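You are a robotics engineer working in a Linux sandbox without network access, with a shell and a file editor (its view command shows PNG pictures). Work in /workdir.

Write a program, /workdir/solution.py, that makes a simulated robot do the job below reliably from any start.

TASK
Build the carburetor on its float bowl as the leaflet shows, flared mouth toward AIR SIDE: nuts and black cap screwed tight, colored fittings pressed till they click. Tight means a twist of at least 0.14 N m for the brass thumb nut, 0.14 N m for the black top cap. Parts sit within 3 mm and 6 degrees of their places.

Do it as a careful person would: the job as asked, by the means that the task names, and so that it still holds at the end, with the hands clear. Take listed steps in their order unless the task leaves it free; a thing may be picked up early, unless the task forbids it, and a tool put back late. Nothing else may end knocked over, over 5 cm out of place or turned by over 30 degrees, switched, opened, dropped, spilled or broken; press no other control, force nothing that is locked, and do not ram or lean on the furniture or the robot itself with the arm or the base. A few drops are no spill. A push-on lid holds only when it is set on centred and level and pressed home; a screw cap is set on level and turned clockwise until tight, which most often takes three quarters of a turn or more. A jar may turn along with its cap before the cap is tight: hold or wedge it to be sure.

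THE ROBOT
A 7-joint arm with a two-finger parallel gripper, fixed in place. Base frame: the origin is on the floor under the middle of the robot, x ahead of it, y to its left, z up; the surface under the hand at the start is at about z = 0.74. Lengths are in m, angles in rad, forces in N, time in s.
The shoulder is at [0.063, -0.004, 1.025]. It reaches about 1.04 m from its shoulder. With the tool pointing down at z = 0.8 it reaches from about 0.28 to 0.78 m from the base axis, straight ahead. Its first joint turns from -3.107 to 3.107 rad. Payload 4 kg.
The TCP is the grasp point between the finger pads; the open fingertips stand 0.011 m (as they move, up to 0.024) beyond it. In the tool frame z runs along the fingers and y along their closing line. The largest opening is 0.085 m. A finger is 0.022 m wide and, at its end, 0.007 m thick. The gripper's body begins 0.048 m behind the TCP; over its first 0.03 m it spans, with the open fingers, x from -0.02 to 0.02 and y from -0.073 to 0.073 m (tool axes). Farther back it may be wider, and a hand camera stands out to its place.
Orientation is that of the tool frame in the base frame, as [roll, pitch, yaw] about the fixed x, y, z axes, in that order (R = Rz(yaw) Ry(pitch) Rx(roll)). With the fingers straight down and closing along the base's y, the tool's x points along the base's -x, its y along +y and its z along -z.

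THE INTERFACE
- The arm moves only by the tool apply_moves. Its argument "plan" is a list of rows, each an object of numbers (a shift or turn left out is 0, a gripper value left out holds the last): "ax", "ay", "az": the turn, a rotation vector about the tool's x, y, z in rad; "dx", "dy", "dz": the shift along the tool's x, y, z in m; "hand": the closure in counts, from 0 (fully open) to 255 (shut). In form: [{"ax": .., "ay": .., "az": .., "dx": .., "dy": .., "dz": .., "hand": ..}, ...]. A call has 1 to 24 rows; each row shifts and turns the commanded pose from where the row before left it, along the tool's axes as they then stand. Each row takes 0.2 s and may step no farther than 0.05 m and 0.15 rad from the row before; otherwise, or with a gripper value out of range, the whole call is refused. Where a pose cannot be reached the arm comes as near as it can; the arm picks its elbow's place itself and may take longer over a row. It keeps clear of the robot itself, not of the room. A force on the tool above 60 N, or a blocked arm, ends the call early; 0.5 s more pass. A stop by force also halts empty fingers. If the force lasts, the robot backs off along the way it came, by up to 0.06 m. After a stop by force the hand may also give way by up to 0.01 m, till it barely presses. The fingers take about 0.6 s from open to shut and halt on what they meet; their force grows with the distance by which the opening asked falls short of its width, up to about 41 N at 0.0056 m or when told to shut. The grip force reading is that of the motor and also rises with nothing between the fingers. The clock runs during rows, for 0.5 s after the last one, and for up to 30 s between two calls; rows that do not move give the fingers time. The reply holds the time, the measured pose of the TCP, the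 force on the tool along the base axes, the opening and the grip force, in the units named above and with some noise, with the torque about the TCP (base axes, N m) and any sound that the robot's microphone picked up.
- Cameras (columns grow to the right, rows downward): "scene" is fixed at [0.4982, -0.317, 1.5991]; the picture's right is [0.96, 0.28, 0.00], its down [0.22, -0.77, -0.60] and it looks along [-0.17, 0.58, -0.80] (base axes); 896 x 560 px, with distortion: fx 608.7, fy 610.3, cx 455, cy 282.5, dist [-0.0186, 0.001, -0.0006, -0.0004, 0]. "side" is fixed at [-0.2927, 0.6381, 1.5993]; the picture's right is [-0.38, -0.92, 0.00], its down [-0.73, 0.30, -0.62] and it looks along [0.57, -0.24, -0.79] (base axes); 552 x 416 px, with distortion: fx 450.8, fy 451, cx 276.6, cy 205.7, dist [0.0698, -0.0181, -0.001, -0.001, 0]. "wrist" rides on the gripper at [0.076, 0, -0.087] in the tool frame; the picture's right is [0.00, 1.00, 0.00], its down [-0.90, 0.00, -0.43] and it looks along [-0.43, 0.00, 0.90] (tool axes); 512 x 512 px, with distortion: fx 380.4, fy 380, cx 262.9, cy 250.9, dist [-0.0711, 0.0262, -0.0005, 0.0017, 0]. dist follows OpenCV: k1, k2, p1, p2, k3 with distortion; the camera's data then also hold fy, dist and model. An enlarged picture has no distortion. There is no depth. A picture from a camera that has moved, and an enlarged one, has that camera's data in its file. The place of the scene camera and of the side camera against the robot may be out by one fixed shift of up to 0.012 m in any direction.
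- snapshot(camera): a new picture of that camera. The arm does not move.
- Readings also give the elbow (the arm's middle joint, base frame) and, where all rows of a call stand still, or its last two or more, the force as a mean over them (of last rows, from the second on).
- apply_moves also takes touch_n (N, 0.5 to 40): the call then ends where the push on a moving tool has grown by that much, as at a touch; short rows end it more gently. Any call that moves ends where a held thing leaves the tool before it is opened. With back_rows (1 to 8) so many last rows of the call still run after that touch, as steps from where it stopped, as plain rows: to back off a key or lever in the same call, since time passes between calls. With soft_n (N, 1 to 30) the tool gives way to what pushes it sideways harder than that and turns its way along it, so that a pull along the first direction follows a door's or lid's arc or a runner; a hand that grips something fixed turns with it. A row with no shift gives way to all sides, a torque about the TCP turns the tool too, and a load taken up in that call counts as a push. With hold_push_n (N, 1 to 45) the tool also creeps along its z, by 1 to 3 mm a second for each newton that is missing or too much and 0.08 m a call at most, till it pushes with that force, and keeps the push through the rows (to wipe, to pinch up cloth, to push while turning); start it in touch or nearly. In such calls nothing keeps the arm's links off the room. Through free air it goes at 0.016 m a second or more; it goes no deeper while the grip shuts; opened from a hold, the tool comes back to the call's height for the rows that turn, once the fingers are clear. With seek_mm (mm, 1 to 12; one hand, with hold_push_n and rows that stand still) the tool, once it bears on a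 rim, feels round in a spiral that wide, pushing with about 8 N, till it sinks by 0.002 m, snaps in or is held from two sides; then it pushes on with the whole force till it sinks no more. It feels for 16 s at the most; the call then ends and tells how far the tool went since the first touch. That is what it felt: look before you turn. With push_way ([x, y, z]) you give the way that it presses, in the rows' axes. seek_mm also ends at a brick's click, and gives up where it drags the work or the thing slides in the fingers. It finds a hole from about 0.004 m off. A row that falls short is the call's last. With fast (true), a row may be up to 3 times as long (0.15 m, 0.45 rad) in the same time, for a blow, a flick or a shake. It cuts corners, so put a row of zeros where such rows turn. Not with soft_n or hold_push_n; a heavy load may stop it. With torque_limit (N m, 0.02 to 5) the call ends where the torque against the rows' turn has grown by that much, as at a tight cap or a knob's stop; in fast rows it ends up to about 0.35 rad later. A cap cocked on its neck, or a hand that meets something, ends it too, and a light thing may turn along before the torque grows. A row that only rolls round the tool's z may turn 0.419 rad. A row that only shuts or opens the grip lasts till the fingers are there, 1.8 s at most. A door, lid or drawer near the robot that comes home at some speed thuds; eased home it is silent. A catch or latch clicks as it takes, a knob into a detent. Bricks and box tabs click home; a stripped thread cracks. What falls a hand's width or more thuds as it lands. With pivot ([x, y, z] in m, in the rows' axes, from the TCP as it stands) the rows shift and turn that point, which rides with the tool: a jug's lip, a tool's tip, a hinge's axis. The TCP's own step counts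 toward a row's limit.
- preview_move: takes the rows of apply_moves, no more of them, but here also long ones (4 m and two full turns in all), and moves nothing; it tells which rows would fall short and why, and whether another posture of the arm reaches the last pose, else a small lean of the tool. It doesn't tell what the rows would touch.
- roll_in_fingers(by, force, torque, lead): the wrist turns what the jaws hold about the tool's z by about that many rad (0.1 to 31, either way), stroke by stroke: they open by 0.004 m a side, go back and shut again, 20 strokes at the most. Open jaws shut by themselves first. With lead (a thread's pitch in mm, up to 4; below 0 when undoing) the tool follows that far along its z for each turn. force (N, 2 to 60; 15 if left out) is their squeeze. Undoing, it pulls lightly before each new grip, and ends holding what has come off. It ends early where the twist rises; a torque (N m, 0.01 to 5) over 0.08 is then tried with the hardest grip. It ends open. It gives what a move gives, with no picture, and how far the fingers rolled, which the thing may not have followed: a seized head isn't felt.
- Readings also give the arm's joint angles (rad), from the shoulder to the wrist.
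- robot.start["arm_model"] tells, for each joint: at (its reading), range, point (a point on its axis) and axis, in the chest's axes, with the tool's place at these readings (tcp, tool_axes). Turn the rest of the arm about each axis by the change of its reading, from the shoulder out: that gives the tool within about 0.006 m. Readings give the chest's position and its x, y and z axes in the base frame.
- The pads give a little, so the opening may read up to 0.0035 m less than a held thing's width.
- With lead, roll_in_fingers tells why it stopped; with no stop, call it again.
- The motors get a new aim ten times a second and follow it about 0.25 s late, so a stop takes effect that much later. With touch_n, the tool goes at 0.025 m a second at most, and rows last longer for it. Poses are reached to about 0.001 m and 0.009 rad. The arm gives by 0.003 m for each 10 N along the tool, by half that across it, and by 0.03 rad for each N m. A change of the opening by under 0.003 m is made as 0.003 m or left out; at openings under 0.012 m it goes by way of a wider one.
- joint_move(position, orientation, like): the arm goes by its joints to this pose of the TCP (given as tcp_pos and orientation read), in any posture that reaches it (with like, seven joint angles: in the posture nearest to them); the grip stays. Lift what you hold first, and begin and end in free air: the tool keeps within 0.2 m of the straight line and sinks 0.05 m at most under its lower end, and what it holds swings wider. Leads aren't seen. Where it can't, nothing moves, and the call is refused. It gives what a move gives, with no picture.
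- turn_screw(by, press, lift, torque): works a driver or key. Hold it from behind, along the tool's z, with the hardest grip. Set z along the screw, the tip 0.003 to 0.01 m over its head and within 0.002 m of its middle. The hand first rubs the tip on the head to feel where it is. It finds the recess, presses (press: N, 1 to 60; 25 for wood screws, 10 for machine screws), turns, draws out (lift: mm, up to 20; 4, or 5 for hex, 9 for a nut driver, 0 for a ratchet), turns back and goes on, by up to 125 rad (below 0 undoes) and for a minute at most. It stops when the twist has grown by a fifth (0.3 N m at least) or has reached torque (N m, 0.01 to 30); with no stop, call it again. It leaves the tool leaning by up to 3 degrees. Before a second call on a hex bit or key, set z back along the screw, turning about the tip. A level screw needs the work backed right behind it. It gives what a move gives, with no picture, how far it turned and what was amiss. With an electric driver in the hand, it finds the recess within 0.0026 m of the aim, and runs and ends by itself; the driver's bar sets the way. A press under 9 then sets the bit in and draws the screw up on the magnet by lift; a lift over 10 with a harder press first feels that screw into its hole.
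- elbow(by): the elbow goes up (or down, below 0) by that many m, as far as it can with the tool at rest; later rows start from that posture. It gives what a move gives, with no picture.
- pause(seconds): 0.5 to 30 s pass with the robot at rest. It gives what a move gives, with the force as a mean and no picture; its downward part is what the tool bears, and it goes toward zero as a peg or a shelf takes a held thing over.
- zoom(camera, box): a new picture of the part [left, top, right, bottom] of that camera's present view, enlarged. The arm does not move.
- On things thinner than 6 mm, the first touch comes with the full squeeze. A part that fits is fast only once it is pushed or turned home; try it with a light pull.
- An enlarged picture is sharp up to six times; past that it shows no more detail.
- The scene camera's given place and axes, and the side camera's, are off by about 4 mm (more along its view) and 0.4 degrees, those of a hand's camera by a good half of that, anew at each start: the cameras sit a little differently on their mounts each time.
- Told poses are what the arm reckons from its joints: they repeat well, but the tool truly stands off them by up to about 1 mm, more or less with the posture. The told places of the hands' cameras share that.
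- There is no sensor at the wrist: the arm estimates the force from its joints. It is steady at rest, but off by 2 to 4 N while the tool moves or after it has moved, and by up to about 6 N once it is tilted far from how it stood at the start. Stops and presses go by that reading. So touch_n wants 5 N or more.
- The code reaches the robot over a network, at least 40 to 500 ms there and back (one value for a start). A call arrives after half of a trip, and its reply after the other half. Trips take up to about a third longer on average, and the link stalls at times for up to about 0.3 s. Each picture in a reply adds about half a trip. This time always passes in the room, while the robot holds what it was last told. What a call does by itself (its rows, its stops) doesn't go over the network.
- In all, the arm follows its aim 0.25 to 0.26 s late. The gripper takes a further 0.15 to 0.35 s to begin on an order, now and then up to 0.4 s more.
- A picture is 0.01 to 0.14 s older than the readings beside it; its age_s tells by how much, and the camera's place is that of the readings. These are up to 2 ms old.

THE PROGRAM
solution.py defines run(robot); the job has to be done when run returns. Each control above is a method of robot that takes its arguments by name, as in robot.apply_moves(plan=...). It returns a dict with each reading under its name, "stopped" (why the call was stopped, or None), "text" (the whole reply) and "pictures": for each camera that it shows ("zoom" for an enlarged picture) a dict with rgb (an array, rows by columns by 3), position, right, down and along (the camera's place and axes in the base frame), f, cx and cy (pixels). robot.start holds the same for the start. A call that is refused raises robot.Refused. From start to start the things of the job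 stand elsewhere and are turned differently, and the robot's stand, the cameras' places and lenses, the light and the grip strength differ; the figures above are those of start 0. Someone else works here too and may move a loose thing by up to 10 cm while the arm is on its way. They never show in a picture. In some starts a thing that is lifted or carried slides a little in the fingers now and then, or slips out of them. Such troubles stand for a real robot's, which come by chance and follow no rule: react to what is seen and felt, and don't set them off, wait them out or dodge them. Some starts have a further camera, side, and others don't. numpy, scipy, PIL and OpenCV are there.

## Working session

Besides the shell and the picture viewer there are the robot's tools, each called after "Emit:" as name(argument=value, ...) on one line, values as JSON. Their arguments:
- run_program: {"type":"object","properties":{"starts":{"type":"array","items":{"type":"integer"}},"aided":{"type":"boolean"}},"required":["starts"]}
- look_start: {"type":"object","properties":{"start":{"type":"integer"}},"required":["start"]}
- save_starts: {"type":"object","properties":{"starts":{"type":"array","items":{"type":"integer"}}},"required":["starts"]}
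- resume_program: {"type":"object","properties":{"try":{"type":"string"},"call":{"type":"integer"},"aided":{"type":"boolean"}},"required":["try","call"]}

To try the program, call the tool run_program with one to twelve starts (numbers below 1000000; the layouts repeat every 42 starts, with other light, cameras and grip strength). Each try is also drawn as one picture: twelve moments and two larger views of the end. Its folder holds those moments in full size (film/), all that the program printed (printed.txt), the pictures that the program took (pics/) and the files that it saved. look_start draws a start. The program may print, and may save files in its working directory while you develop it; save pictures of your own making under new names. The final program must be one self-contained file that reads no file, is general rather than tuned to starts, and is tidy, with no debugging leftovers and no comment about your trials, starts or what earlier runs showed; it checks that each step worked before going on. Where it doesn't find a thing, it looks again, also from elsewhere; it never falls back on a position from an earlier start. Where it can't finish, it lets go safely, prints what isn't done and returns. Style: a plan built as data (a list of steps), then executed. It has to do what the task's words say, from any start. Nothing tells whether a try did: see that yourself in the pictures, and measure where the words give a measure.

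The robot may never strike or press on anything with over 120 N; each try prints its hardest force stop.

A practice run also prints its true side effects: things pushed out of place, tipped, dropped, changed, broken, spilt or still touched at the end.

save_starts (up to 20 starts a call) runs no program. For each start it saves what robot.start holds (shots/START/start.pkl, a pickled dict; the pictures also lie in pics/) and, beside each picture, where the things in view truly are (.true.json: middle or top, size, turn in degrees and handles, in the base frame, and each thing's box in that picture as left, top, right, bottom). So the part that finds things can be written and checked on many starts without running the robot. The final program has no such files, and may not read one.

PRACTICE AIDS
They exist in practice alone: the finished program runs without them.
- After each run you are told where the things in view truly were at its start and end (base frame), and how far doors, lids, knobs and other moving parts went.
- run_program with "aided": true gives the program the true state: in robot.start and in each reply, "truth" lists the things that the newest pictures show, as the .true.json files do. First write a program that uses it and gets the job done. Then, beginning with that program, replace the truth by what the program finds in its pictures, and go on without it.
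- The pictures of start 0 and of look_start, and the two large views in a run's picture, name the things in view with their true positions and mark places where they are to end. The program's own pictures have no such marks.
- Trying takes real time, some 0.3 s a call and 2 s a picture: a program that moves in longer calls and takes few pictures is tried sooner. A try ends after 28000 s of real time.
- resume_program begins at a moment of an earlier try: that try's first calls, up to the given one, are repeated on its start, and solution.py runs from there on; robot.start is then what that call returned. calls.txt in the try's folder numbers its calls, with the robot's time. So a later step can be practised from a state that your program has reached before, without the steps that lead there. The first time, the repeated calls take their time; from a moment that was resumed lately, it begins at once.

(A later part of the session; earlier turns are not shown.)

Emit:
run_program(starts=[60,61,64,63,46,55,56,23,24,25,28,29], aided=true)

```text
start 60: the program ran to its end; ended at 111 s after 42 calls; force stops 0; side effects: none; picture: runs/031_start60/film.png
truly, at the start (base frame, m): black float middle [0.263, 0.332, 0.752], turned -126.0 degrees; black float middle [0.186, 0.735, 0.752], turned -30.0 degrees; green bowl gasket middle [0.141, 0.537, 0.755], turned -45.0 degrees; carburetor body middle [0.378, 0.546, 0.779], turned -135.0 degrees; throttle slide middle [0.563, 0.073, 0.769], turned -51.0 degrees; brass jet needle middle [0.623, 0.298, 0.778], turned -45.0 degrees; slide spring middle [0.655, 0.173, 0.752], turned 153.0 degrees; brass thumb nut middle [0.286, 0.573, 0.751], turned -76.0 degrees; brass thumb nut middle [0.073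, 0.475, 0.751], turned -48.0 degrees; black top cap middle [0.354, 0.343, 0.758], turned 72.0 degrees; red cable boot middle [0.43, 0.206, 0.748], turned -124.0 degrees; blue choke plunger middle [0.501, 0.269, 0.748], turned -87.0 degrees; yellow vent cap middle [0.707, 0.212, 0.773], turned -45.0 degrees; white fuel inlet middle [0.75, 0.17, 0.779], turned -45.0 degrees
truly, at the end (base frame, m): black float middle [0.263, 0.332, 0.752], turned -126.0 degrees; black float middle [0.186, 0.735, 0.752], turned -30.0 degrees; green bowl gasket middle [0.141, 0.537, 0.755], turned -45.0 degrees; carburetor body middle [0.378, 0.546, 0.779], turned -135.0 degrees; throttle slide middle [0.563, 0.073, 0.769], turned -51.0 degrees; brass jet needle middle [0.623, 0.298, 0.778], turned -45.0 degrees; slide spring middle [0.655, 0.173, 0.752], turned 153.0 degrees; brass thumb nut middle [0.286, 0.573, 0.751], turned -76.0 degrees; brass thumb nut middle [0.073, 0.475, 0.751], turned -48.0 degrees; black top cap middle [0.354, 0.343, 0.758], turned 72.0 degrees; red cable boot middle [0.43, 0.206, 0.748], turned -124.0 degrees; blue choke plunger middle [0.501, 0.269, 0.748], turned -87.0 degrees; yellow vent cap middle [0.707, 0.212, 0.773], turned -45.0 degrees; white fuel inlet middle [0.75, 0.17, 0.779], turned -45.0 degrees
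Stopped: the float bowl could not be measured. Not done: first float on its pin; second float on its pin; gasket over the studs; body over the studs; first thumb nut; second thumb nut; white inlet in the side boss; blue choke in the rear boss; yellow vent in the front boss; slide in the tower; needle in the slide; spring in the slide; black cap on the tower; red boot on the cap.

start 61: the program ran to its end; ended at 1861 s after 896 calls; force stops 0; side effects: none; picture: runs/031_start61/film.png
truly, at the start (base frame, m): black float middle [0.443, -0.049, 0.752], turned 115.0 degrees; black float middle [0.39, 0.052, 0.752], turned -21.0 degrees; green bowl gasket middle [0.383, 0.181, 0.755], turned -87.0 degrees; carburetor body middle [0.556, 0.178, 0.779], turned -26.0 degrees; throttle slide middle [0.343, -0.367, 0.769], turned 169.0 degrees; brass jet needle middle [0.551, -0.33, 0.778], turned -90.0 degrees; slide spring middle [0.453, -0.256, 0.752], turned -159.0 degrees; brass thumb nut middle [0.578, -0.042, 0.751], turned 163.0 degrees; brass thumb nut middle [0.428, -0.159, 0.751], turned -92.0 degrees; black top cap middle [0.428, -0.338, 0.758], turned 122.0 degrees; red cable boot middle [0.398, -0.609, 0.748], turned -127.0 degrees; blue choke plunger middle [0.49, -0.444, 0.748], turned -90.0 degrees; yellow vent cap middle [0.55, -0.45, 0.773], turned -90.0 degrees; white fuel inlet middle [0.55, -0.51, 0.779], turned -90.0 degrees; carburetor leaflet middle [0.774, 0.074, 0.873], turned -88.0 degrees
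truly, at the end (base frame, m): black float middle [0.55, -0.182, 0.776], turned 90.0 degrees; black float middle [0.55, -0.148, 0.776], turned -90.0 degrees; green bowl gasket middle [0.55, -0.166, 0.793], turned 90.0 degrees; carburetor body middle [0.549, -0.165, 0.834], turned -90.0 degrees; throttle slide middle [0.551, -0.165, 0.836], turned -163.0 degrees; brass jet needle middle [0.551, -0.165, 0.838], turned -42.0 degrees; slide spring middle [0.551, -0.165, 0.872], turned -141.0 degrees; brass thumb nut middle [0.55, -0.101, 0.815], turned -122.0 degrees; brass thumb nut middle [0.55, -0.229, 0.815], turned 51.0 degrees; black top cap middle [0.551, -0.165, 0.882], turned -94.0 degrees; red cable boot middle [0.551, -0.165, 0.903], turned -133.0 degrees; blue choke plunger middle [0.587, -0.165, 0.859], turned 35.0 degrees; yellow vent cap middle [0.513, -0.165, 0.859], turned -25.0 degrees; white fuel inlet middle [0.531, -0.193, 0.848], turned 16.0 degrees
Done: first float on its pin
second float on its pin: the float is no longer at its place
Done: second float on its pin
Done: gasket over the studs
Done: body over the studs
Done: first thumb nut
Done: second thumb nut
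Done: white inlet in the side boss
Done: blue choke in the rear boss
Done: yellow vent in the front boss
Done: slide in the tower
Done: needle in the slide
Done: spring in the slide
Done: black cap on the tower
Done: red boot on the cap

start 64: the program ran to its end; ended at 2198 s after 995 calls; force stops 0; side effects: none; picture: runs/031_start64/film.png
truly, at the start (base frame, m): black float middle [0.297, 0.521, 0.752], turned -152.0 degrees; black float middle [0.597, 0.427, 0.752], turned -78.0 degrees; green bowl gasket middle [0.177, 0.502, 0.755], turned -45.0 degrees; carburetor body middle [0.326, 0.631, 0.779], turned -58.0 degrees; throttle slide middle [0.932, 0.101, 0.769], turned 104.0 degrees; brass jet needle middle [0.659, 0.262, 0.778], turned -45.0 degrees; slide spring middle [0.699, 0.332, 0.752], turned 149.0 degrees; brass thumb nut middle [0.442, 0.264, 0.751], turned 150.0 degrees; brass thumb nut middle [0.409, 0.516, 0.751], turned 135.0 degrees; black top cap middle [0.825, 0.188, 0.758], turned -170.0 degrees; red cable boot middle [0.658, 0.377, 0.748], turned -133.0 degrees; blue choke plunger middle [0.42, 0.449, 0.748], turned -96.0 degrees; yellow vent cap middle [0.742, 0.177, 0.773], turned -45.0 degrees; white fuel inlet middle [0.785, 0.135, 0.779], turned -45.0 degrees
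truly, at the end (base frame, m): black float middle [0.529, 0.389, 0.776], turned 134.0 degrees; black float middle [0.553, 0.366, 0.776], turned -46.0 degrees; green bowl gasket middle [0.541, 0.379, 0.793], turned 135.0 degrees; carburetor body middle [0.54, 0.377, 0.834], turned -45.0 degrees; throttle slide middle [0.541, 0.379, 0.836], turned 142.0 degrees; brass jet needle middle [0.541, 0.379, 0.838], turned -45.0 degrees; slide spring middle [0.54, 0.378, 0.872], turned 167.0 degrees; brass thumb nut middle [0.496, 0.424, 0.815], turned 100.0 degrees; brass thumb nut middle [0.586, 0.333, 0.815], turned 71.0 degrees; black top cap middle [0.541, 0.379, 0.882], turned -38.0 degrees; red cable boot middle [0.541, 0.379, 0.903], turned -62.0 degrees; blue choke plunger middle [0.566, 0.404, 0.859], turned -78.0 degrees; yellow vent cap middle [0.514, 0.352, 0.859], turned 30.0 degrees; white fuel inlet middle [0.547, 0.345, 0.848], turned 30.0 degrees
Done: first float on its pin
Done: second float on its pin
Done: gasket over the studs
Done: body over the studs
Done: first thumb nut
Done: second thumb nut
Done: white inlet in the side boss
Done: blue choke in the rear boss
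Done: yellow vent in the front boss
Done: slide in the tower
Done: needle in the slide
Done: spring in the slide
Done: black cap on the tower
Done: red boot on the cap

start 63: the program ran to its end; ended at 2187 s after 1134 calls; force stops 0; side effects: none; picture: runs/031_start63/film.png
truly, at the start (base frame, m): black float middle [0.428, -0.206, 0.752], turned 69.0 degrees; black float middle [0.571, 0.098, 0.752], turned 17.0 degrees; green bowl gasket middle [0.38, 0.28, 0.755], turned -90.0 degrees; carburetor body middle [0.389, -0.013, 0.779], turned -156.0 degrees; throttle slide middle [0.632, -0.163, 0.769], turned -64.0 degrees; brass jet needle middle [0.551, -0.231, 0.778], turned -90.0 degrees; slide spring middle [0.374, -0.282, 0.752], turned 146.0 degrees; brass thumb nut middle [0.502, 0.25, 0.751], turned 18.0 degrees; brass thumb nut middle [0.29, 0.24, 0.751], turned -31.0 degrees; black top cap middle [0.586, -0.513, 0.758], turned 52.0 degrees; red cable boot middle [0.486, -0.202, 0.748], turned 24.0 degrees; blue choke plunger middle [0.368, -0.386, 0.748], turned 76.0 degrees; yellow vent cap middle [0.55, -0.35, 0.773], turned -90.0 degrees; white fuel inlet middle [0.55, -0.41, 0.779], turned -90.0 degrees; carburetor leaflet middle [0.746, 0.202, 0.873], turned -101.0 degrees
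truly, at the end (base frame, m): black float middle [0.55, -0.049, 0.776], turned 90.0 degrees; black float middle [0.55, -0.082, 0.776], turned 91.0 degrees; green bowl gasket middle [0.55, -0.065, 0.793], turned 90.0 degrees; carburetor body middle [0.549, -0.065, 0.834], turned -90.0 degrees; throttle slide middle [0.55, -0.065, 0.836], turned 27.0 degrees; brass jet needle middle [0.55, -0.065, 0.838], turned -23.0 degrees; slide spring middle [0.551, -0.065, 0.872], turned -170.0 degrees; brass thumb nut middle [0.55, -0.129, 0.815], turned -143.0 degrees; brass thumb nut middle [0.55, -0.001, 0.815], turned -118.0 degrees; black top cap middle [0.551, -0.065, 0.882], turned -121.0 degrees; red cable boot middle [0.551, -0.065, 0.903], turned -115.0 degrees; blue choke plunger middle [0.587, -0.065, 0.859], turned -159.0 degrees; yellow vent cap middle [0.513, -0.065, 0.859], turned -61.0 degrees; white fuel inlet middle [0.53, -0.093, 0.848], turned 0.0 degrees
Done: first float on its pin
Done: second float on its pin
Done: gasket over the studs
Done: body over the studs
Done: first thumb nut
Done: second thumb nut
Done: white inlet in the side boss
Done: blue choke in the rear boss
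Done: yellow vent in the front boss
Done: slide in the tower
Done: needle in the slide
Done: spring in the slide
Done: black cap on the tower
Done: red boot on the cap

start 46: the program ran to its end; ended at 2199 s after 1228 calls; force stops 0; side effects: none; picture: runs/031_start46/film.png
truly, at the start (base frame, m): black float middle [0.41, 0.265, 0.752], turned 121.0 degrees; black float middle [0.084, 0.661, 0.752], turned 119.0 degrees; green bowl gasket middle [0.106, 0.502, 0.755], turned -45.0 degrees; carburetor body middle [0.29, 0.398, 0.779], turned 114.0 degrees; throttle slide middle [0.477, 0.24, 0.769], turned 73.0 degrees; brass jet needle middle [0.588, 0.262, 0.778], turned -45.0 degrees; slide spring middle [0.326, 0.228, 0.752], turned 92.0 degrees; brass thumb nut middle [0.287, 0.65, 0.751], turned 24.0 degrees; brass thumb nut middle [0.471, 0.494, 0.751], turned -60.0 degrees; black top cap middle [0.769, 0.182, 0.758], turned -29.0 degrees; red cable boot middle [0.585, 0.301, 0.748], turned -70.0 degrees; blue choke plunger middle [0.623, 0.066, 0.748], turned -101.0 degrees; yellow vent cap middle [0.672, 0.177, 0.773], turned -45.0 degrees; white fuel inlet middle [0.714, 0.134, 0.779], turned -45.0 degrees
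truly, at the end (base frame, m): black float middle [0.482, 0.367, 0.776], turned 135.0 degrees; black float middle [0.458, 0.39, 0.776], turned 134.0 degrees; green bowl gasket middle [0.471, 0.379, 0.793], turned 135.0 degrees; carburetor body middle [0.469, 0.378, 0.834], turned -45.0 degrees; throttle slide middle [0.471, 0.379, 0.836], turned 87.0 degrees; brass jet needle middle [0.471, 0.379, 0.838], turned 17.0 degrees; slide spring middle [0.326, 0.228, 0.752], turned 92.0 degrees; brass thumb nut middle [0.515, 0.333, 0.815], turned -79.0 degrees; brass thumb nut middle [0.425, 0.424, 0.815], turned -62.0 degrees; black top cap middle [0.769, 0.182, 0.758], turned -29.0 degrees; red cable boot middle [0.585, 0.301, 0.748], turned -70.0 degrees; blue choke plunger middle [0.496, 0.405, 0.859], turned -125.0 degrees; yellow vent cap middle [0.443, 0.352, 0.859], turned 0.0 degrees; white fuel inlet middle [0.476, 0.345, 0.848], turned 61.0 degrees
Done: first float on its pin
Done: second float on its pin
Done: gasket over the studs
Done: body over the studs
Done: first thumb nut
Done: second thumb nut
Done: white inlet in the side boss
Done: blue choke in the rear boss
Done: yellow vent in the front boss
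Done: slide in the tower
Done: needle in the slide
Stopped: the slide spring was not found. Not done: spring in the slide; black cap on the tower; red boot on the cap.

start 55: the program ran to its end; ended at 1976 s after 1051 calls; force stops 0; side effects: none; picture: runs/031_start55/film.png
truly, at the start (base frame, m): black float middle [0.509, 0.146, 0.752], turned 115.0 degrees; black float middle [0.34, 0.605, 0.752], turned 121.0 degrees; green bowl gasket middle [0.141, 0.467, 0.755], turned -45.0 degrees; carburetor body middle [0.385, 0.449, 0.779], turned 35.0 degrees; throttle slide middle [0.608, 0.022, 0.769], turned -73.0 degrees; brass jet needle middle [0.623, 0.227, 0.778], turned -45.0 degrees; slide spring middle [0.631, -0.084, 0.752], turned 132.0 degrees; brass thumb nut middle [0.417, 0.266, 0.751], turned 148.0 degrees; brass thumb nut middle [0.227, 0.369, 0.751], turned 28.0 degrees; black top cap middle [0.353, 0.175, 0.758], turned -3.0 degrees; red cable boot middle [0.434, 0.125, 0.748], turned 168.0 degrees; blue choke plunger middle [0.675, 0.254, 0.748], turned -95.0 degrees; yellow vent cap middle [0.707, 0.142, 0.773], turned -45.0 degrees; white fuel inlet middle [0.75, 0.099, 0.779], turned -45.0 degrees; tip-up leaflet middle [0.832, 0.33, 0.873], turned 135.0 degrees
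truly, at the end (base frame, m): black float middle [0.494, 0.354, 0.776], turned 134.0 degrees; black float middle [0.517, 0.331, 0.776], turned 135.0 degrees; green bowl gasket middle [0.506, 0.344, 0.793], turned 135.0 degrees; carburetor body middle [0.504, 0.342, 0.834], turned -45.0 degrees; throttle slide middle [0.505, 0.342, 0.836], turned -32.0 degrees; brass jet needle middle [0.505, 0.342, 0.838], turned -1.0 degrees; slide spring middle [0.505, 0.343, 0.872], turned 177.0 degrees; brass thumb nut middle [0.46, 0.388, 0.815], turned 129.0 degrees; brass thumb nut middle [0.551, 0.298, 0.815], turned -97.0 degrees; black top cap middle [0.505, 0.343, 0.882], turned 155.0 degrees; red cable boot middle [0.505, 0.343, 0.903], turned -60.0 degrees; blue choke plunger middle [0.531, 0.369, 0.859], turned -66.0 degrees; yellow vent cap middle [0.478, 0.316, 0.859], turned -30.0 degrees; white fuel inlet middle [0.511, 0.309, 0.848], turned 45.0 degrees
Done: first float on its pin
Done: second float on its pin
Done: gasket over the studs
Done: body over the studs
Done: first thumb nut
Done: second thumb nut
Done: white inlet in the side boss
Done: blue choke in the rear boss
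Done: yellow vent in the front boss
Done: slide in the tower
Done: needle in the slide
Done: spring in the slide
Done: black cap on the tower
Done: red boot on the cap

start 56: the program ran to its end; ended at 1725 s after 950 calls; force stops 0; side effects: none; picture: runs/031_start56/film.png
truly, at the start (base frame, m): black float middle [0.279, 0.533, 0.752], turned 29.0 degrees; black float middle [0.219, 0.46, 0.752], turned 112.0 degrees; green bowl gasket middle [0.037, 0.57, 0.755], turned -46.0 degrees; carburetor body middle [0.342, 0.288, 0.779], turned -135.0 degrees; throttle slide middle [0.532, 0.179, 0.769], turned 27.0 degrees; brass jet needle middle [0.517, 0.333, 0.778], turned -45.0 degrees; slide spring middle [0.504, 0.094, 0.752], turned -158.0 degrees; brass thumb nut middle [0.38, 0.606, 0.751], turned 44.0 degrees; brass thumb nut middle [0.139, 0.459, 0.751], turned 120.0 degrees; black top cap middle [0.442, 0.156, 0.758], turned -24.0 degrees; red cable boot middle [0.7, 0.246, 0.748], turned 18.0 degrees; blue choke plunger middle [0.633, 0.106, 0.748], turned -143.0 degrees; yellow vent cap middle [0.601, 0.247, 0.773], turned -45.0 degrees; white fuel inlet middle [0.643, 0.205, 0.779], turned -45.0 degrees
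truly, at the end (base frame, m): black float middle [0.388, 0.46, 0.776], turned -45.0 degrees; black float middle [0.411, 0.437, 0.776], turned 136.0 degrees; green bowl gasket middle [0.399, 0.449, 0.793], turned -45.0 degrees; carburetor body middle [0.398, 0.448, 0.834], turned -45.0 degrees; throttle slide middle [0.4, 0.45, 0.836], turned 70.0 degrees; brass jet needle middle [0.4, 0.449, 0.838], turned 50.0 degrees; slide spring middle [0.4, 0.449, 0.872], turned -112.0 degrees; brass thumb nut middle [0.354, 0.494, 0.815], turned -91.0 degrees; brass thumb nut middle [0.445, 0.404, 0.815], turned -90.0 degrees; black top cap middle [0.4, 0.45, 0.882], turned 156.0 degrees; red cable boot middle [0.4, 0.45, 0.903], turned 171.0 degrees; blue choke plunger middle [0.425, 0.475, 0.859], turned -52.0 degrees; yellow vent cap middle [0.373, 0.423, 0.859], turned -60.0 degrees; white fuel inlet middle [0.405, 0.416, 0.848], turned 30.0 degrees
Done: first float on its pin
Done: second float on its pin
Done: gasket over the studs
Done: body over the studs
Done: first thumb nut
Done: second thumb nut
Done: white inlet in the side boss
Done: blue choke in the rear boss
Done: yellow vent in the front boss
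Done: slide in the tower
Done: needle in the slide
Done: spring in the slide
Done: black cap on the tower
Done: red boot on the cap

start 23: the program ran to its end; ended at 2324 s after 1221 calls; force stops 2, the hardest at 62 N; side effects: none; picture: runs/031_start23/film.png
truly, at the start (base frame, m): black float middle [0.224, 0.589, 0.752], turned -139.0 degrees; black float middle [0.474, 0.567, 0.752], turned -10.0 degrees; green bowl gasket middle [0.106, 0.573, 0.755], turned -45.0 degrees; carburetor body middle [0.284, 0.448, 0.779], turned 99.0 degrees; throttle slide middle [0.371, 0.237, 0.769], turned 59.0 degrees; brass jet needle middle [0.588, 0.333, 0.778], turned -45.0 degrees; slide spring middle [0.301, 0.277, 0.752], turned 11.0 degrees; brass thumb nut middle [0.298, 0.705, 0.751], turned 20.0 degrees; brass thumb nut middle [0.204, 0.705, 0.751], turned 62.0 degrees; black top cap middle [0.493, 0.296, 0.758], turned 111.0 degrees; red cable boot middle [0.216, 0.305, 0.748], turned 22.0 degrees; blue choke plunger middle [0.464, 0.181, 0.748], turned -174.0 degrees; yellow vent cap middle [0.672, 0.248, 0.773], turned -45.0 degrees; white fuel inlet middle [0.714, 0.205, 0.779], turned -45.0 degrees
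truly, at the end (base frame, m): black float middle [0.459, 0.461, 0.776], turned 136.0 degrees; black float middle [0.481, 0.437, 0.776], turned -46.0 degrees; green bowl gasket middle [0.47, 0.45, 0.793], turned -45.0 degrees; carburetor body middle [0.469, 0.448, 0.834], turned -45.0 degrees; throttle slide middle [0.47, 0.45, 0.836], turned 75.0 degrees; slide spring middle [0.47, 0.45, 0.872], turned 12.0 degrees; brass thumb nut middle [0.515, 0.404, 0.815], turned -1.0 degrees; brass thumb nut middle [0.425, 0.494, 0.815], turned -119.0 degrees; black top cap middle [0.47, 0.449, 0.881], turned -171.0 degrees; red cable boot middle [0.47, 0.449, 0.903], turned -59.0 degrees; blue choke plunger middle [0.496, 0.475, 0.859], turned -65.0 degrees; yellow vent cap middle [0.443, 0.422, 0.859], turned -30.0 degrees; white fuel inlet middle [0.476, 0.415, 0.848], turned 30.0 degrees
Done: first float on its pin
Done: second float on its pin
Done: gasket over the studs
Done: body over the studs
first thumb nut: the arm was stopped: stopped in row 3: the force on the tool passed its limit at 60 N (the readings are from after the stop); the commanded pose is now the measured one
first thumb nut: the arm was stopped: stopped in row 4: the force on the tool passed its limit at 62 N (the readings are from after the stop); the commanded pose is now the measured one
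Done: first thumb nut
Done: second thumb nut
Done: white inlet in the side boss
Done: blue choke in the rear boss
Done: yellow vent in the front boss
Done: slide in the tower
Done: needle in the slide
Done: spring in the slide
Done: black cap on the tower
Done: red boot on the cap

start 24: the program ran to its end; ended at 1874 s after 893 calls; force stops 0; side effects: none; picture: runs/031_start24/film.png
truly, at the start (base frame, m): black float middle [0.623, -0.099, 0.752], turned -6.0 degrees; black float middle [0.384, 0.191, 0.752], turned 119.0 degrees; green bowl gasket middle [0.383, 0.336, 0.755], turned -89.0 degrees; carburetor body middle [0.439, 0.044, 0.779], turned -99.0 degrees; throttle slide middle [0.623, -0.291, 0.769], turned -157.0 degrees; brass jet needle middle [0.551, -0.181, 0.778], turned -90.0 degrees; slide spring middle [0.484, -0.136, 0.752], turned 46.0 degrees; brass thumb nut middle [0.346, 0.076, 0.751], turned -52.0 degrees; brass thumb nut middle [0.507, 0.285, 0.751], turned -13.0 degrees; black top cap middle [0.374, -0.125, 0.758], turned -178.0 degrees; red cable boot middle [0.361, -0.186, 0.748], turned -45.0 degrees; blue choke plunger middle [0.373, -0.311, 0.748], turned -69.0 degrees; yellow vent cap middle [0.55, -0.3, 0.773], turned -90.0 degrees; white fuel inlet middle [0.55, -0.36, 0.779], turned -90.0 degrees
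truly, at the end (base frame, m): black float middle [0.55, 0.002, 0.776], turned -91.0 degrees; black float middle [0.55, -0.032, 0.776], turned 90.0 degrees; green bowl gasket middle [0.551, -0.015, 0.793], turned 90.0 degrees; carburetor body middle [0.547, -0.015, 0.834], turned -90.0 degrees; throttle slide middle [0.549, -0.015, 0.836], turned -78.0 degrees; brass jet needle middle [0.55, -0.015, 0.838], turned -26.0 degrees; slide spring middle [0.55, -0.015, 0.872], turned 59.0 degrees; brass thumb nut middle [0.55, -0.079, 0.815], turned -130.0 degrees; brass thumb nut middle [0.55, 0.049, 0.815], turned -131.0 degrees; black top cap middle [0.549, -0.015, 0.882], turned -14.0 degrees; red cable boot middle [0.549, -0.015, 0.903], turned -89.0 degrees; blue choke plunger middle [0.585, -0.015, 0.859], turned -155.0 degrees; yellow vent cap middle [0.511, -0.015, 0.859], turned -75.0 degrees; white fuel inlet middle [0.529, -0.043, 0.848], turned -2.0 degrees
Done: first float on its pin
Done: second float on its pin
Done: gasket over the studs
Done: body over the studs
Done: first thumb nut
Done: second thumb nut
Done: white inlet in the side boss
Done: blue choke in the rear boss
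Done: yellow vent in the front boss
Done: slide in the tower
Done: needle in the slide
Done: spring in the slide
Done: black cap on the tower
Done: red boot on the cap

start 25: the program ran to its end; ended at 1967 s after 1078 calls; force stops 0; side effects: none; picture: runs/031_start25/film.png
truly, at the start (base frame, m): black float middle [0.528, 0.187, 0.752], turned -143.0 degrees; black float middle [0.171, 0.532, 0.752], turned -155.0 degrees; green bowl gasket middle [0.177, 0.431, 0.755], turned -45.0 degrees; carburetor body middle [0.365, 0.497, 0.779], turned 98.0 degrees; throttle slide middle [0.682, 0.25, 0.769], turned -87.0 degrees; brass jet needle middle [0.659, 0.192, 0.778], turned -45.0 degrees; slide spring middle [0.702, 0.041, 0.752], turned 42.0 degrees; brass thumb nut middle [0.338, 0.283, 0.751], turned -25.0 degrees; brass thumb nut middle [0.419, 0.297, 0.751], turned 42.0 degrees; black top cap middle [0.501, 0.129, 0.758], turned -50.0 degrees; red cable boot middle [0.274, 0.334, 0.748], turned -161.0 degrees; blue choke plunger middle [0.788, 0.185, 0.748], turned -55.0 degrees; yellow vent cap middle [0.742, 0.106, 0.773], turned -45.0 degrees; white fuel inlet middle [0.785, 0.064, 0.779], turned -45.0 degrees
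truly, at the end (base frame, m): black float middle [0.529, 0.319, 0.776], turned -44.0 degrees; black float middle [0.553, 0.296, 0.776], turned 133.0 degrees; green bowl gasket middle [0.541, 0.307, 0.793], turned 135.0 degrees; carburetor body middle [0.54, 0.306, 0.834], turned -45.0 degrees; throttle slide middle [0.542, 0.308, 0.836], turned -56.0 degrees; slide spring middle [0.542, 0.308, 0.872], turned 70.0 degrees; brass thumb nut middle [0.496, 0.353, 0.815], turned -86.0 degrees; brass thumb nut middle [0.586, 0.262, 0.815], turned -82.0 degrees; black top cap middle [0.541, 0.308, 0.882], turned 118.0 degrees; red cable boot middle [0.541, 0.308, 0.903], turned -62.0 degrees; blue choke plunger middle [0.567, 0.333, 0.859], turned -51.0 degrees; yellow vent cap middle [0.514, 0.281, 0.859], turned 3.0 degrees; white fuel inlet middle [0.547, 0.274, 0.848], turned 44.0 degrees
Done: first float on its pin
Done: second float on its pin
Done: gasket over the studs
Done: body over the studs
Done: first thumb nut
Done: second thumb nut
Done: white inlet in the side boss
Done: blue choke in the rear boss
Done: yellow vent in the front boss
Done: slide in the tower
Done: needle in the slide
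Done: spring in the slide
Done: black cap on the tower
Done: red boot on the cap

start 28: the program ran to its end; ended at 1538 s after 738 calls; force stops 0; side effects: none; picture: runs/031_start28/film.png
truly, at the start (base frame, m): black float middle [0.387, 0.191, 0.752], turned -40.0 degrees; black float middle [0.228, 0.335, 0.752], turned -161.0 degrees; green bowl gasket middle [0.141, 0.537, 0.755], turned -45.0 degrees; carburetor body middle [0.32, 0.459, 0.779], turned -88.0 degrees; throttle slide middle [0.566, 0.09, 0.769], turned 43.0 degrees; brass jet needle middle [0.623, 0.298, 0.778], turned -45.0 degrees; slide spring middle [0.485, 0.246, 0.752], turned -175.0 degrees; brass thumb nut middle [0.317, 0.291, 0.751], turned 127.0 degrees; brass thumb nut middle [0.445, 0.587, 0.751], turned 95.0 degrees; black top cap middle [0.605, 0.179, 0.758], turned 115.0 degrees; red cable boot middle [0.634, 0.36, 0.748], turned 169.0 degrees; blue choke plunger middle [0.541, 0.297, 0.748], turned -177.0 degrees; yellow vent cap middle [0.707, 0.212, 0.773], turned -45.0 degrees; white fuel inlet middle [0.75, 0.17, 0.779], turned -45.0 degrees
truly, at the end (base frame, m): black float middle [0.494, 0.425, 0.776], turned -46.0 degrees; black float middle [0.517, 0.402, 0.776], turned 135.0 degrees; green bowl gasket middle [0.505, 0.414, 0.794], turned 134.0 degrees; carburetor body middle [0.504, 0.413, 0.834], turned -45.0 degrees; throttle slide middle [0.566, 0.09, 0.769], turned 43.0 degrees; brass jet needle middle [0.623, 0.298, 0.778], turned -45.0 degrees; slide spring middle [0.485, 0.246, 0.752], turned -175.0 degrees; brass thumb nut middle [0.46, 0.459, 0.815], turned -100.0 degrees; brass thumb nut middle [0.46, 0.458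, 0.845], turned 64.0 degrees; black top cap middle [0.605, 0.179, 0.758], turned 115.0 degrees; red cable boot middle [0.634, 0.36, 0.748], turned 169.0 degrees; blue choke plunger middle [0.541, 0.297, 0.748], turned -177.0 degrees; yellow vent cap middle [0.707, 0.212, 0.773], turned -45.0 degrees; white fuel inlet middle [0.75, 0.17, 0.779], turned -45.0 degrees
Done: first float on its pin
Done: second float on its pin
Done: gasket over the studs
Done: body over the studs
first thumb nut: the thumb nut slipped out of the fingers
Done: first thumb nut
Stopped: the thumb nut was not found. Not done: second thumb nut; white inlet in the side boss; blue choke in the rear boss; yellow vent in the front boss; slide in the tower; needle in the slide; spring in the slide; black cap on the tower; red boot on the cap.

start 29: the program ran to its end; ended at 1359 s after 642 calls; force stops 0; side effects: none; picture: runs/031_start29/film.png
truly, at the start (base frame, m): black float middle [0.504, 0.509, 0.752], turned -70.0 degrees; black float middle [0.687, 0.514, 0.752], turned -130.0 degrees; green bowl gasket middle [0.48, 0.38, 0.755], turned -90.0 degrees; carburetor body middle [0.486, 0.16, 0.779], turned -168.0 degrees; throttle slide middle [0.439, -0.355, 0.769], turned 57.0 degrees; brass jet needle middle [0.651, -0.13, 0.778], turned -90.0 degrees; slide spring middle [0.528, 0.028, 0.752], turned 95.0 degrees; brass thumb nut middle [0.721, 0.183, 0.751], turned -149.0 degrees; brass thumb nut middle [0.642, 0.339, 0.751], turned 98.0 degrees; black top cap middle [0.469, -0.188, 0.758], turned -24.0 degrees; red cable boot middle [0.602, -0.093, 0.748], turned 28.0 degrees; blue choke plunger middle [0.548, -0.266, 0.748], turned -130.0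 degrees; yellow vent cap middle [0.65, -0.25, 0.773], turned -90.0 degrees; white fuel inlet middle [0.65, -0.31, 0.779], turned -90.0 degrees
truly, at the end (base frame, m): black float middle [0.65, 0.052, 0.776], turned -91.0 degrees; black float middle [0.65, 0.018, 0.776], turned -89.0 degrees; green bowl gasket middle [0.65, 0.035, 0.794], turned -90.0 degrees; carburetor body middle [0.648, 0.035, 0.834], turned -90.0 degrees; throttle slide middle [0.439, -0.355, 0.769], turned 57.0 degrees; brass jet needle middle [0.651, -0.13, 0.778], turned -90.0 degrees; slide spring middle [0.528, 0.028, 0.752], turned 95.0 degrees; brass thumb nut middle [0.65, 0.099, 0.815], turned -95.0 degrees; brass thumb nut middle [0.65, 0.099, 0.845], turned -85.0 degrees; black top cap middle [0.469, -0.188, 0.758], turned -24.0 degrees; red cable boot middle [0.602, -0.093, 0.748], turned 28.0 degrees; blue choke plunger middle [0.548, -0.266, 0.748], turned -130.0 degrees; yellow vent cap middle [0.65, -0.25, 0.773], turned -90.0 degrees; white fuel inlet middle [0.65, -0.31, 0.779], turned -90.0 degrees
Done: first float on its pin
Done: second float on its pin
Done: gasket over the studs
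Done: body over the studs
Done: first thumb nut
Stopped: the thumb nut was not found. Not done: second thumb nut; white inlet in the side boss; blue choke in the rear boss; yellow vent in the front boss; slide in the tower; needle in the slide; spring in the slide; black cap on the tower; red boot on the cap.
```

```bash
cd /workdir; sed -n '/^== 4/,/^== 5/p' runs/031_start29/log.txt | grep -v "^#   err" | cut -c1-150 | awk 'NR<45 || /^#/' | head -90
```

```text
== 4 first thumb nut call 174 cpu 62 wall 585
  175 joint {} z=120.4 F=[-0.6 -0.6  2.4] tz=0.080 w=47.7 g=0  
  176 joint {} z=104.7 F=[ 1.4 -0.2  0.7] tz=0.080 w=47.7 g=0  
  178 joint {} z=104.7 F=[0.4 1.  1.5] tz=0.100 w=47.7 g=0  
# examine thumb nut [(0.8, 0.95, -0.0), (0.32, 0.54, 1.0), (0.79, 0.95, -0.0), (0.33, 0.52, -1.0), (0.46, 0.63, -0.0), (0.47, 0.64, -0.0)]
# grasp (22, -90, 11.5, 6, 0) 0
  180 apply {'n': 1, 'hand': 156} z=104.8 F=[0.4 1.1 1.4] tz=0.110 w=33.6 g=0  
  181 joint {} z=93.1 F=[ 0.2 -0.2  0.5] tz=0.150 w=33.6 g=0  
# confirm 0.96 [ 0.2 -0.3 -0. ]
  183 apply {'n': 2} z=68.5 F=[ 0.1 -2.6  0.7] tz=0.050 w=33.6 g=0  
  184 apply {'touch_n': 6, 'n': 13} z=29.0 F=[0.7 0.8 1.8] tz=0.160 w=33.6 g=0  
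# confirm 0.99 [ 0.2  0.2 -0. ]
# off [ 0.7 -0.1  0.1]
  186 apply {'n': 1, 'hand': 213} z=29.4 F=[0.7 0.7 2. ] tz=0.160 w=22.1 g=39  
  187 apply {'n': 2} z=38.9 F=[ 0.6 -1.8 -1.4] tz=-0.030 w=22.1 g=39  
  188 apply {'n': 6} z=74.0 F=[-0.2 -0.8  0.6] tz=-0.030 w=22.1 g=39  
# hold 0.99 [-0.2 -0.1  0.2  0.   0.6  0.2]
  190 joint {} z=42.4 F=[ 1.3 -0.1 -1.4] tz=-0.090 w=21.6 g=39  
# hold 0.98 [-0.1 -0.1 -0.4 -0.   0.   0.1]
  192 apply {'n': 3} z=31.9 F=[ 0.3 -1.   0.4] tz=0.030 w=21.6 g=39  
# hold 0.97 [-0.1 -0.1 -0.3 -0.   0.1  0.2]
  194 apply {'n': 1} z=30.1 F=[-0.4 -0.1  1.1] tz=0.070 w=21.6 g=39  
  195 apply {'touch_n': 6, 'n': 1} z=28.4 F=[-0.6 -0.6  1. ] tz=0.080 w=21.6 g=40  
# over 1.20
  196 apply {'n': 1, 'hand': 165} z=28.7 F=[-0.4 -0.5  1.7] tz=0.080 w=30.4 g=0  
  197 apply {'n': 6} z=72.1 F=[-1.4 -0.3  1.3] tz=0.190 w=30.4 g=0  
  198 joint {} z=105.8 F=[ 1.  -0.9  0.1] tz=0.060 w=30.4 g=0  
  200 joint {} z=99.9 F=[ 1.8 -0.8  0.8] tz=0.020 w=30.4 g=0  
# examine thumb nut [(0.3, 0.38, 0.0), (0.3, 0.43, 1.0), (0.82, 0.97, 0.0), (0.5, 0.66, -1.0), (0.34, 0.44, 0.0), (0.41, 0.54, -0.0)]
# grasp (22, -60, 11.5, 2.5, 0) 0
  202 apply {'n': 1, 'hand': 156} z=100.0 F=[ 1.8 -0.7  0.8] tz=0.030 w=33.6 g=0  
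  203 joint {} z=85.1 F=[-0.8 -1.6  0.5] tz=0.380 w=33.6 g=0  
# confirm 0.99 [ 0.   0.4 -0. ]
  205 apply {'n': 2} z=63.5 F=[-2.5  1.1  1.7] tz=0.160 w=33.6 g=0  
  206 apply {'touch_n': 6, 'n': 13} z=29.9 F=[-3.8 -2.7  0.7] tz=0.320 w=33.6 g=0  
# confirm 0.97 [-0.  -0.1 -0. ]
# off [-0.1 -0.   0.5]
  208 apply {'n': 1, 'hand': 213} z=29.8 F=[-3.9 -2.7  0.7] tz=0.320 w=21.6 g=38  
  209 apply {'n': 2} z=39.5 F=[-2.1 -0.6 -0.7] tz=0.220 w=21.6 g=39  
  210 apply {'n': 6} z=69.7 F=[-2.1 -0.8 -0.7] tz=0.160 w=21.6 g=39  
# hold 0.98 [ 0.  -0.1 -0.   0.  -0.1  0.1]
  212 joint {} z=140.1 F=[-1.1  0.5 -0.7] tz=-0.020 w=21.6 g=39  
  - joint_move REFUSED it found no way there; nothing moved [ 1.   1.   0.   1.3  0.9  1.5 -2.4] [ 0.6  0.7 -0.   1.6  0.7  0.7  1.5]
  213 apply {'n': 24} z=115.9 F=[-1.9 -0.9  0.1] tz=0.380 w=21.6 g=39  
# hold 1.00 [-0.1 -0.   0.1  0.   0.1  0. ]
# hold 1.00 [-0.1 -0.1  0.1  0.  -0.2  0.1]
# over -0.40
# examine thumb nut [(0.35, 0.96, 1.0), (0.09, 0.27, 1.0), (0.06, 0.18, 0.0), (0.14, 0.38, -1.0), (0.08, 0.25, 0.0)]
# examine thumb nut [(0.49, 0.98, 1.0), (0.14, 0.29, 1.0), (0.07, 0.21, -0.0), (0.16, 0.32, -1.0), (0.1, 0.27, 0.0)]
# examine thumb nut [(0.8, 0.93, 0.0), (0.36, 0.52, 1.0), (0.81, 0.93, 0.0), (0.42, 0.57, -1.0), (0.43, 0.53, 0.0), (0.39, 0.48, -0.0)]
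# grasp (22, -60, 11.5, 2.5, 0) 0
# confirm 0.92 [0.1 0.1 0. ]
# confirm 0.99 [0.1 0.2 0. ]
# off [ 0.2 -1.  -0.4]
# hold 0.98 [-0.1 -0.1  0.1 -0.   0.3 -0. ]
# hold 0.92 [ 2.9 -0.1 -0.9 -0.  -2.1 -0. ]
# hold 0.79 [-1.   0.   0.3 -0.  -0.4 -0. ]
# over 1.76
# examine thumb nut [(0.55, 0.85, 1.0), (0.23, 0.38, 1.0), (0.2, 0.38, 0.0), (0.22, 0.41, -1.0), (0.19, 0.37, -0.0)]
# examine thumb nut [(0.13, 0.37, 1.0), (0.45, 0.89, 1.0), (0.14, 0.36, 0.0), (0.22, 0.48, -1.0), (0.14, 0.34, 0.0)]
# examine thumb nut [(0.02, 0.11, 1.0), (0.24, 0.41, 1.0), (0.17, 0.33, -0.0), (0.16, 0.31, -1.0), (0.19, 0.36, -0.0)]
# examine thumb nut [(0.43, 0.83, 1.0), (0.43, 0.81, 1.0), (0.11, 0.25, 0.0), (0.21, 0.44, -1.0), (0.13, 0.3, 0.0)]
# examine thumb nut [(0.16, 0.25, 1.0)]
# grasp (22, 0, 16.0, 0, 0) 0
# confirm 0.87 [ 0.3 -0.3 -0. ]
# confirm 0.86 [ 0.4  0.3 -0. ]
# off [-0.3  0.1 -0.1]
# hold 0.74 [ 0.1  0.   0.1  0.1 -0.4  0. ]
# hold 0.76 [-0.4 -0.1 -0.3 -0.1  0.7  0. ]
# onto 0.98 [-0.2 -0.2  0. ]
# hold 0.79 [-0.4 -0.1 -0.3 -0.   0.7  0. ]
# onto 1.00 [-0.1  0.1 -0.1]
# over 13.66
# over 7.66
# twist 0.24 [27.  8. 32. -4. -4.  2.]
# twist 0.11 [ 2. 19. 11. -2.  0.  2.]
# twist 0.10 [12. 10.  9. -4.  8. -2.]
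# twist 0.23 [14. 23. 49.  4.  8.  4.]
# twist 0.08 [11. 27. 32. 13. 16. 17.]
# twist 0.12 [ 9. 21. 13. -1.  2.  5.]
# twist 0.18 [27. 20. 33.  9.  9.  7.]
# twist 0.03 [ 2. 16. 20.  4. 10. 14.]
# twist 0.17 [11. 30. 19.  1.  5.  3.]
# twist 0.20 [21. 23. 25.  3.  5.  1.]
# check 0.88 [-0.1  0.2  1.4  0.4  0.4  0. ]
# truth brass thumb nut [-63.4   0.4] z [60, 90] tilt 0
# truth brass thumb nut [-63.4   0.4] z [90, 120] tilt 0
```

```bash
cd /workdir; sed -n '/^== 4/,/^== 5/p' runs/031_start29/log.txt | cut -c1-130 | sed -n '46,125p' | grep -v "^# hold\|confirm"; cat dev/ov.py
```

```text
  212 joint {} z=140.1 F=[-1.1  0.5 -0.7] tz=-0.020 w=21.6 g=39  
  - joint_move REFUSED it found no way there; nothing moved [ 1.   1.   0.   1.3  0.9  1.5 -2.4] [ 0.6  0.7 -0.   1.6  0.7  0.7  1
  213 apply {'n': 24} z=115.9 F=[-1.9 -0.9  0.1] tz=0.380 w=21.6 g=39  
  214 apply {'n': 18} z=128.0 F=[-2.6 -0.8 -1.5] tz=0.500 w=21.6 g=39  
  215 joint {} z=36.2 F=[-3.5 -2.  -1.5] tz=0.650 w=21.6 g=39  
#   err [-0.7  0.  -1.3] tilt 0/0 
  217 apply {'n': 3} z=25.9 F=[-3.6 -2.2  0.5] tz=0.710 w=21.6 g=40  
#   err [-0.3  0.1 -1. ] tilt 0/0 
  219 apply {'n': 1} z=24.0 F=[-3.4 -2.2  0.2] tz=0.650 w=21.6 g=39  
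  220 apply {'touch_n': 6, 'n': 3} z=21.5 F=[-3.4 -3.1  4.3] tz=0.560 w=21.6 g=39  
# over -0.40
  221 apply {'n': 1, 'hand': 166} z=20.9 F=[-2.4 -2.1  4.4] tz=0.490 w=29.6 g=0  
  222 apply {'n': 6} z=42.1 F=[-2.  -2.  -0.1] tz=0.430 w=29.6 g=0  
  223 joint {} z=121.1 F=[-1.9 -2.6  0.5] tz=0.370 w=29.6 g=0  
  224 joint {} z=122.4 F=[-0.3 -1.3  0. ] tz=0.120 w=29.6 g=0  
  225 joint {} z=109.2 F=[ 2.  -0.4  1. ] tz=0.110 w=29.6 g=0  
  227 joint {} z=104.4 F=[-1.1 -0.9  0.1] tz=0.120 w=29.6 g=0  
# examine thumb nut [(0.35, 0.96, 1.0), (0.09, 0.27, 1.0), (0.06, 0.18, 0.0), (0.14, 0.38, -1.0), (0.08, 0.25, 0.0)]
  229 joint {} z=213.3 F=[ 0.7 -0.1  0.5] tz=-0.020 w=29.6 g=0  
  231 joint {} z=194.6 F=[ 0.5 -1.1  1.8] tz=-0.020 w=29.6 g=0  
  233 joint {} z=109.4 F=[ 0.5 -1.6  1. ] tz=0.160 w=29.6 g=0  
  235 joint {} z=104.6 F=[-0.6 -1.1  0.9] tz=0.040 w=29.6 g=0  
# examine thumb nut [(0.49, 0.98, 1.0), (0.14, 0.29, 1.0), (0.07, 0.21, -0.0), (0.16, 0.32, -1.0), (0.1, 0.27, 0.0)]
  237 joint {} z=124.8 F=[-1.8 -0.4  0.7] tz=0.150 w=29.6 g=0  
  238 joint {} z=122.5 F=[ 0.3 -1.3  1.1] tz=-0.020 w=29.6 g=0  
  239 joint {} z=104.8 F=[ 1.2 -0.8  1.3] tz=0.060 w=29.6 g=0  
  241 joint {} z=100.6 F=[ 0.9 -1.1  0.9] tz=0.090 w=29.6 g=0  
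# examine thumb nut [(0.8, 0.93, 0.0), (0.36, 0.52, 1.0), (0.81, 0.93, 0.0), (0.42, 0.57, -1.0), (0.43, 0.53, 0.0), (0.39, 0.48, -
# grasp (22, -60, 11.5, 2.5, 0) 0
  243 apply {'n': 1, 'hand': 156} z=100.5 F=[ 0.9 -1.   1. ] tz=0.090 w=32.8 g=0  
  244 joint {} z=85.2 F=[ 1.4 -2.4  0.1] tz=-0.040 w=32.8 g=0  
  246 apply {'n': 2} z=63.6 F=[-0.2 -1.5  2.7] tz=-0.210 w=32.8 g=0  
  247 apply {'touch_n': 6, 'n': 13} z=29.0 F=[ 1.4 -1.3  1.1] tz=0.090 w=32.8 g=0  
# off [ 0.2 -1.  -0.4]
  249 apply {'n': 1, 'hand': 213} z=29.4 F=[ 1.2 -1.2  1.1] tz=0.070 w=22.1 g=39  
  250 apply {'n': 2} z=39.1 F=[ 1.6 -1.5  1.1] tz=-0.100 w=22.1 g=39  
  251 apply {'n': 6} z=70.2 F=[ 1.9 -1.2  2. ] tz=-0.010 w=22.1 g=39  
#   err [-0.1  1.  -0.6] tilt 90/90 
  253 joint {} z=139.6 F=[ 2.7 -1.8 -0.5] tz=0.010 w=22.1 g=40  
  254 joint {} z=127.6 F=[-2.7 -0.9  0. ] tz=0.540 w=22.1 g=38  
  255 joint {} z=47.6 F=[-6.9 -2.8 21.7] tz=0.530 w=21.6 g=39  
#   err [-1.8  1.2 27.6] tilt 1/0 !!
  257 apply {'n': 5} z=23.0 F=[-4.5  0.1 24.7] tz=0.330 w=21.6 g=39  
#   err [-1.4  2.   3.1] tilt 0/0 !!
  259 apply {'n': 1} z=21.1 F=[-3.7  0.  23. ] tz=0.500 w=21.6 g=39  
  260 apply {'touch_n': 6, 'n': 1} z=21.0 F=[-4.3 -0.4 24.8] tz=0.680 w=21.6 g=39  
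# over 1.76
  261 apply {'n': 1, 'hand': 165} z=21.0 F=[-3.  -1.4  1.2] tz=0.580 w=30.1 g=0  
  262 apply {'n': 6} z=29.7 F=[-2.  -0.4 -0.8] tz=0.330 w=30.1 g=0  
  263 joint {} z=120.0 F=[-3.4 -1.  -1. ] tz=0.640 w=29.6 g=0  
  264 joint {} z=122.6 F=[-0.6  0.9  0.5] tz=0.080 w=29.6 g=0  
  265 joint {} z=109.0 F=[-1.5 -1.   0.9] tz=0.110 w=29.6 g=0  
  267 joint {} z=104.3 F=[-1.  -0.6  2.3] tz=0.200 w=29.6 g=0  
# examine thumb nut [(0.55, 0.85, 1.0), (0.23, 0.38, 1.0), (0.2, 0.38, 0.0), (0.22, 0.41, -1.0), (0.19, 0.37, -0.0)]
  269 joint {} z=212.4 F=[-0.6 -1.2  0.4] tz=0.020 w=29.6 g=0  
  271 joint {} z=194.0 F=[2.  0.5 1.9] tz=0.110 w=29.6 g=0  
  273 joint {} z=108.8 F=[ 1.3 -0.3  1.8] tz=0.080 w=29.6 g=0  
  275 joint {} z=104.4 F=[-0.8 -0.6  0. ] tz=0.120 w=29.6 g=0  
# examine thumb nut [(0.13, 0.37, 1.0), (0.45, 0.89, 1.0), (0.14, 0.36, 0.0), (0.22, 0.48, -1.0), (0.14, 0.34, 0.0)]
  277 joint {} z=109.4 F=[0.2 0.  0.7] tz=0.150 w=29.6 g=0  
  279 joint {} z=105.0 F=[ 0.3 -0.8  0.4] tz=-0.010 w=29.6 g=0  
# examine thumb nut [(0.02, 0.11, 1.0), (0.24, 0.41, 1.0), (0.17, 0.33, -0.0), (0.16, 0.31, -1.0), (0.19, 0.36, -0.0)]
  281 joint {} z=123.9 F=[1.3 1.2 0.3] tz=-0.030 w=29.6 g=0  
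  282 joint {} z=392.5 F=[-1.5 -1.1 -0.3] tz=0.200 w=29.6 g=0  
  284 joint {} z=392.0 F=[-1.6  0.3  0.6] tz=0.090 w=29.6 g=0  
  286 joint {} z=391.9 F=[-1.3  0.6  0. ] tz=0.080 w=29.6 g=0  
  288 joint {} z=413.7 F=[-3.3 -0.2  0.8] tz=0.230 w=29.6 g=0  
  290 joint {} z=413.9 F=[-4.4 -2.2  2. ] tz=0.430 w=29.6 g=0  
  292 joint {} z=414.2 F=[-2.5  0.3  2. ] tz=-0.030 w=29.6 g=0  
  294 joint {} z=413.2 F=[-1.6 -2.1  1.5] tz=0.050 w=29.6 g=0  
  296 joint {} z=392.6 F=[-1.   0.2  0.1] tz=-0.020 w=29.6 g=0  
  298 joint {} z=392.0 F=[-1.7  0.5  1.9] tz=0.000 w=29.6 g=0  
  300 joint {} z=109.3 F=[0.5 0.2 0.5] tz=0.050 w=29.6 g=0  
"ov.py RUN n1,n2 [cols size]: overlay the last fits on those views"
import sys; sys.path.insert(0,'/workdir/dev')
exec(open('/workdir/dev/rl.py').read()); from mont import mont
SN = {k.name.split()[-1] if k is not CAP else 'topcap':k.shape for k in KN.values()}
r=Run(sys.argv[1]); ims=[]
for n in map(int,sys.argv[2].split(',')):
    v=r.view(n); last={}
    for f in r.fits:
        if any(m==n for m,_ in f[5]): last[f[1]]=f if f[1] not in last or f[4]>last[f[1]][4] else last[f[1]]
    im=v.rgb[:,:,::-1].copy()
    for (name,f),col in zip(last.items(),[(0,255,255),(255,0,255),(0,0,255)]):
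        sp,_=SN[name].edges(put(inv(f[3]),v.pose[:3,3]))
        for p in v.pixels(put(f[3],sp)): cv2.circle(im,tuple(np.round(p*16).astype(int).tolist()),20,col,-1,cv2.LINE_AA,4)
    cv2.putText(im,str(n),(4,18),0,0.6,(255,255,255),2); ims.append(im)
mont(ims,'/workdir/dev/a.png',int(sys.argv[3]) if len(sys.argv)>3 else 2,int(sys.argv[4]) if len(sys.argv)>4 else 640)
```

```bash
cd /workdir; python3 dev/ov.py 031_start29 226,228,234,236,256,266 3 330
```

```text
(no output)
```

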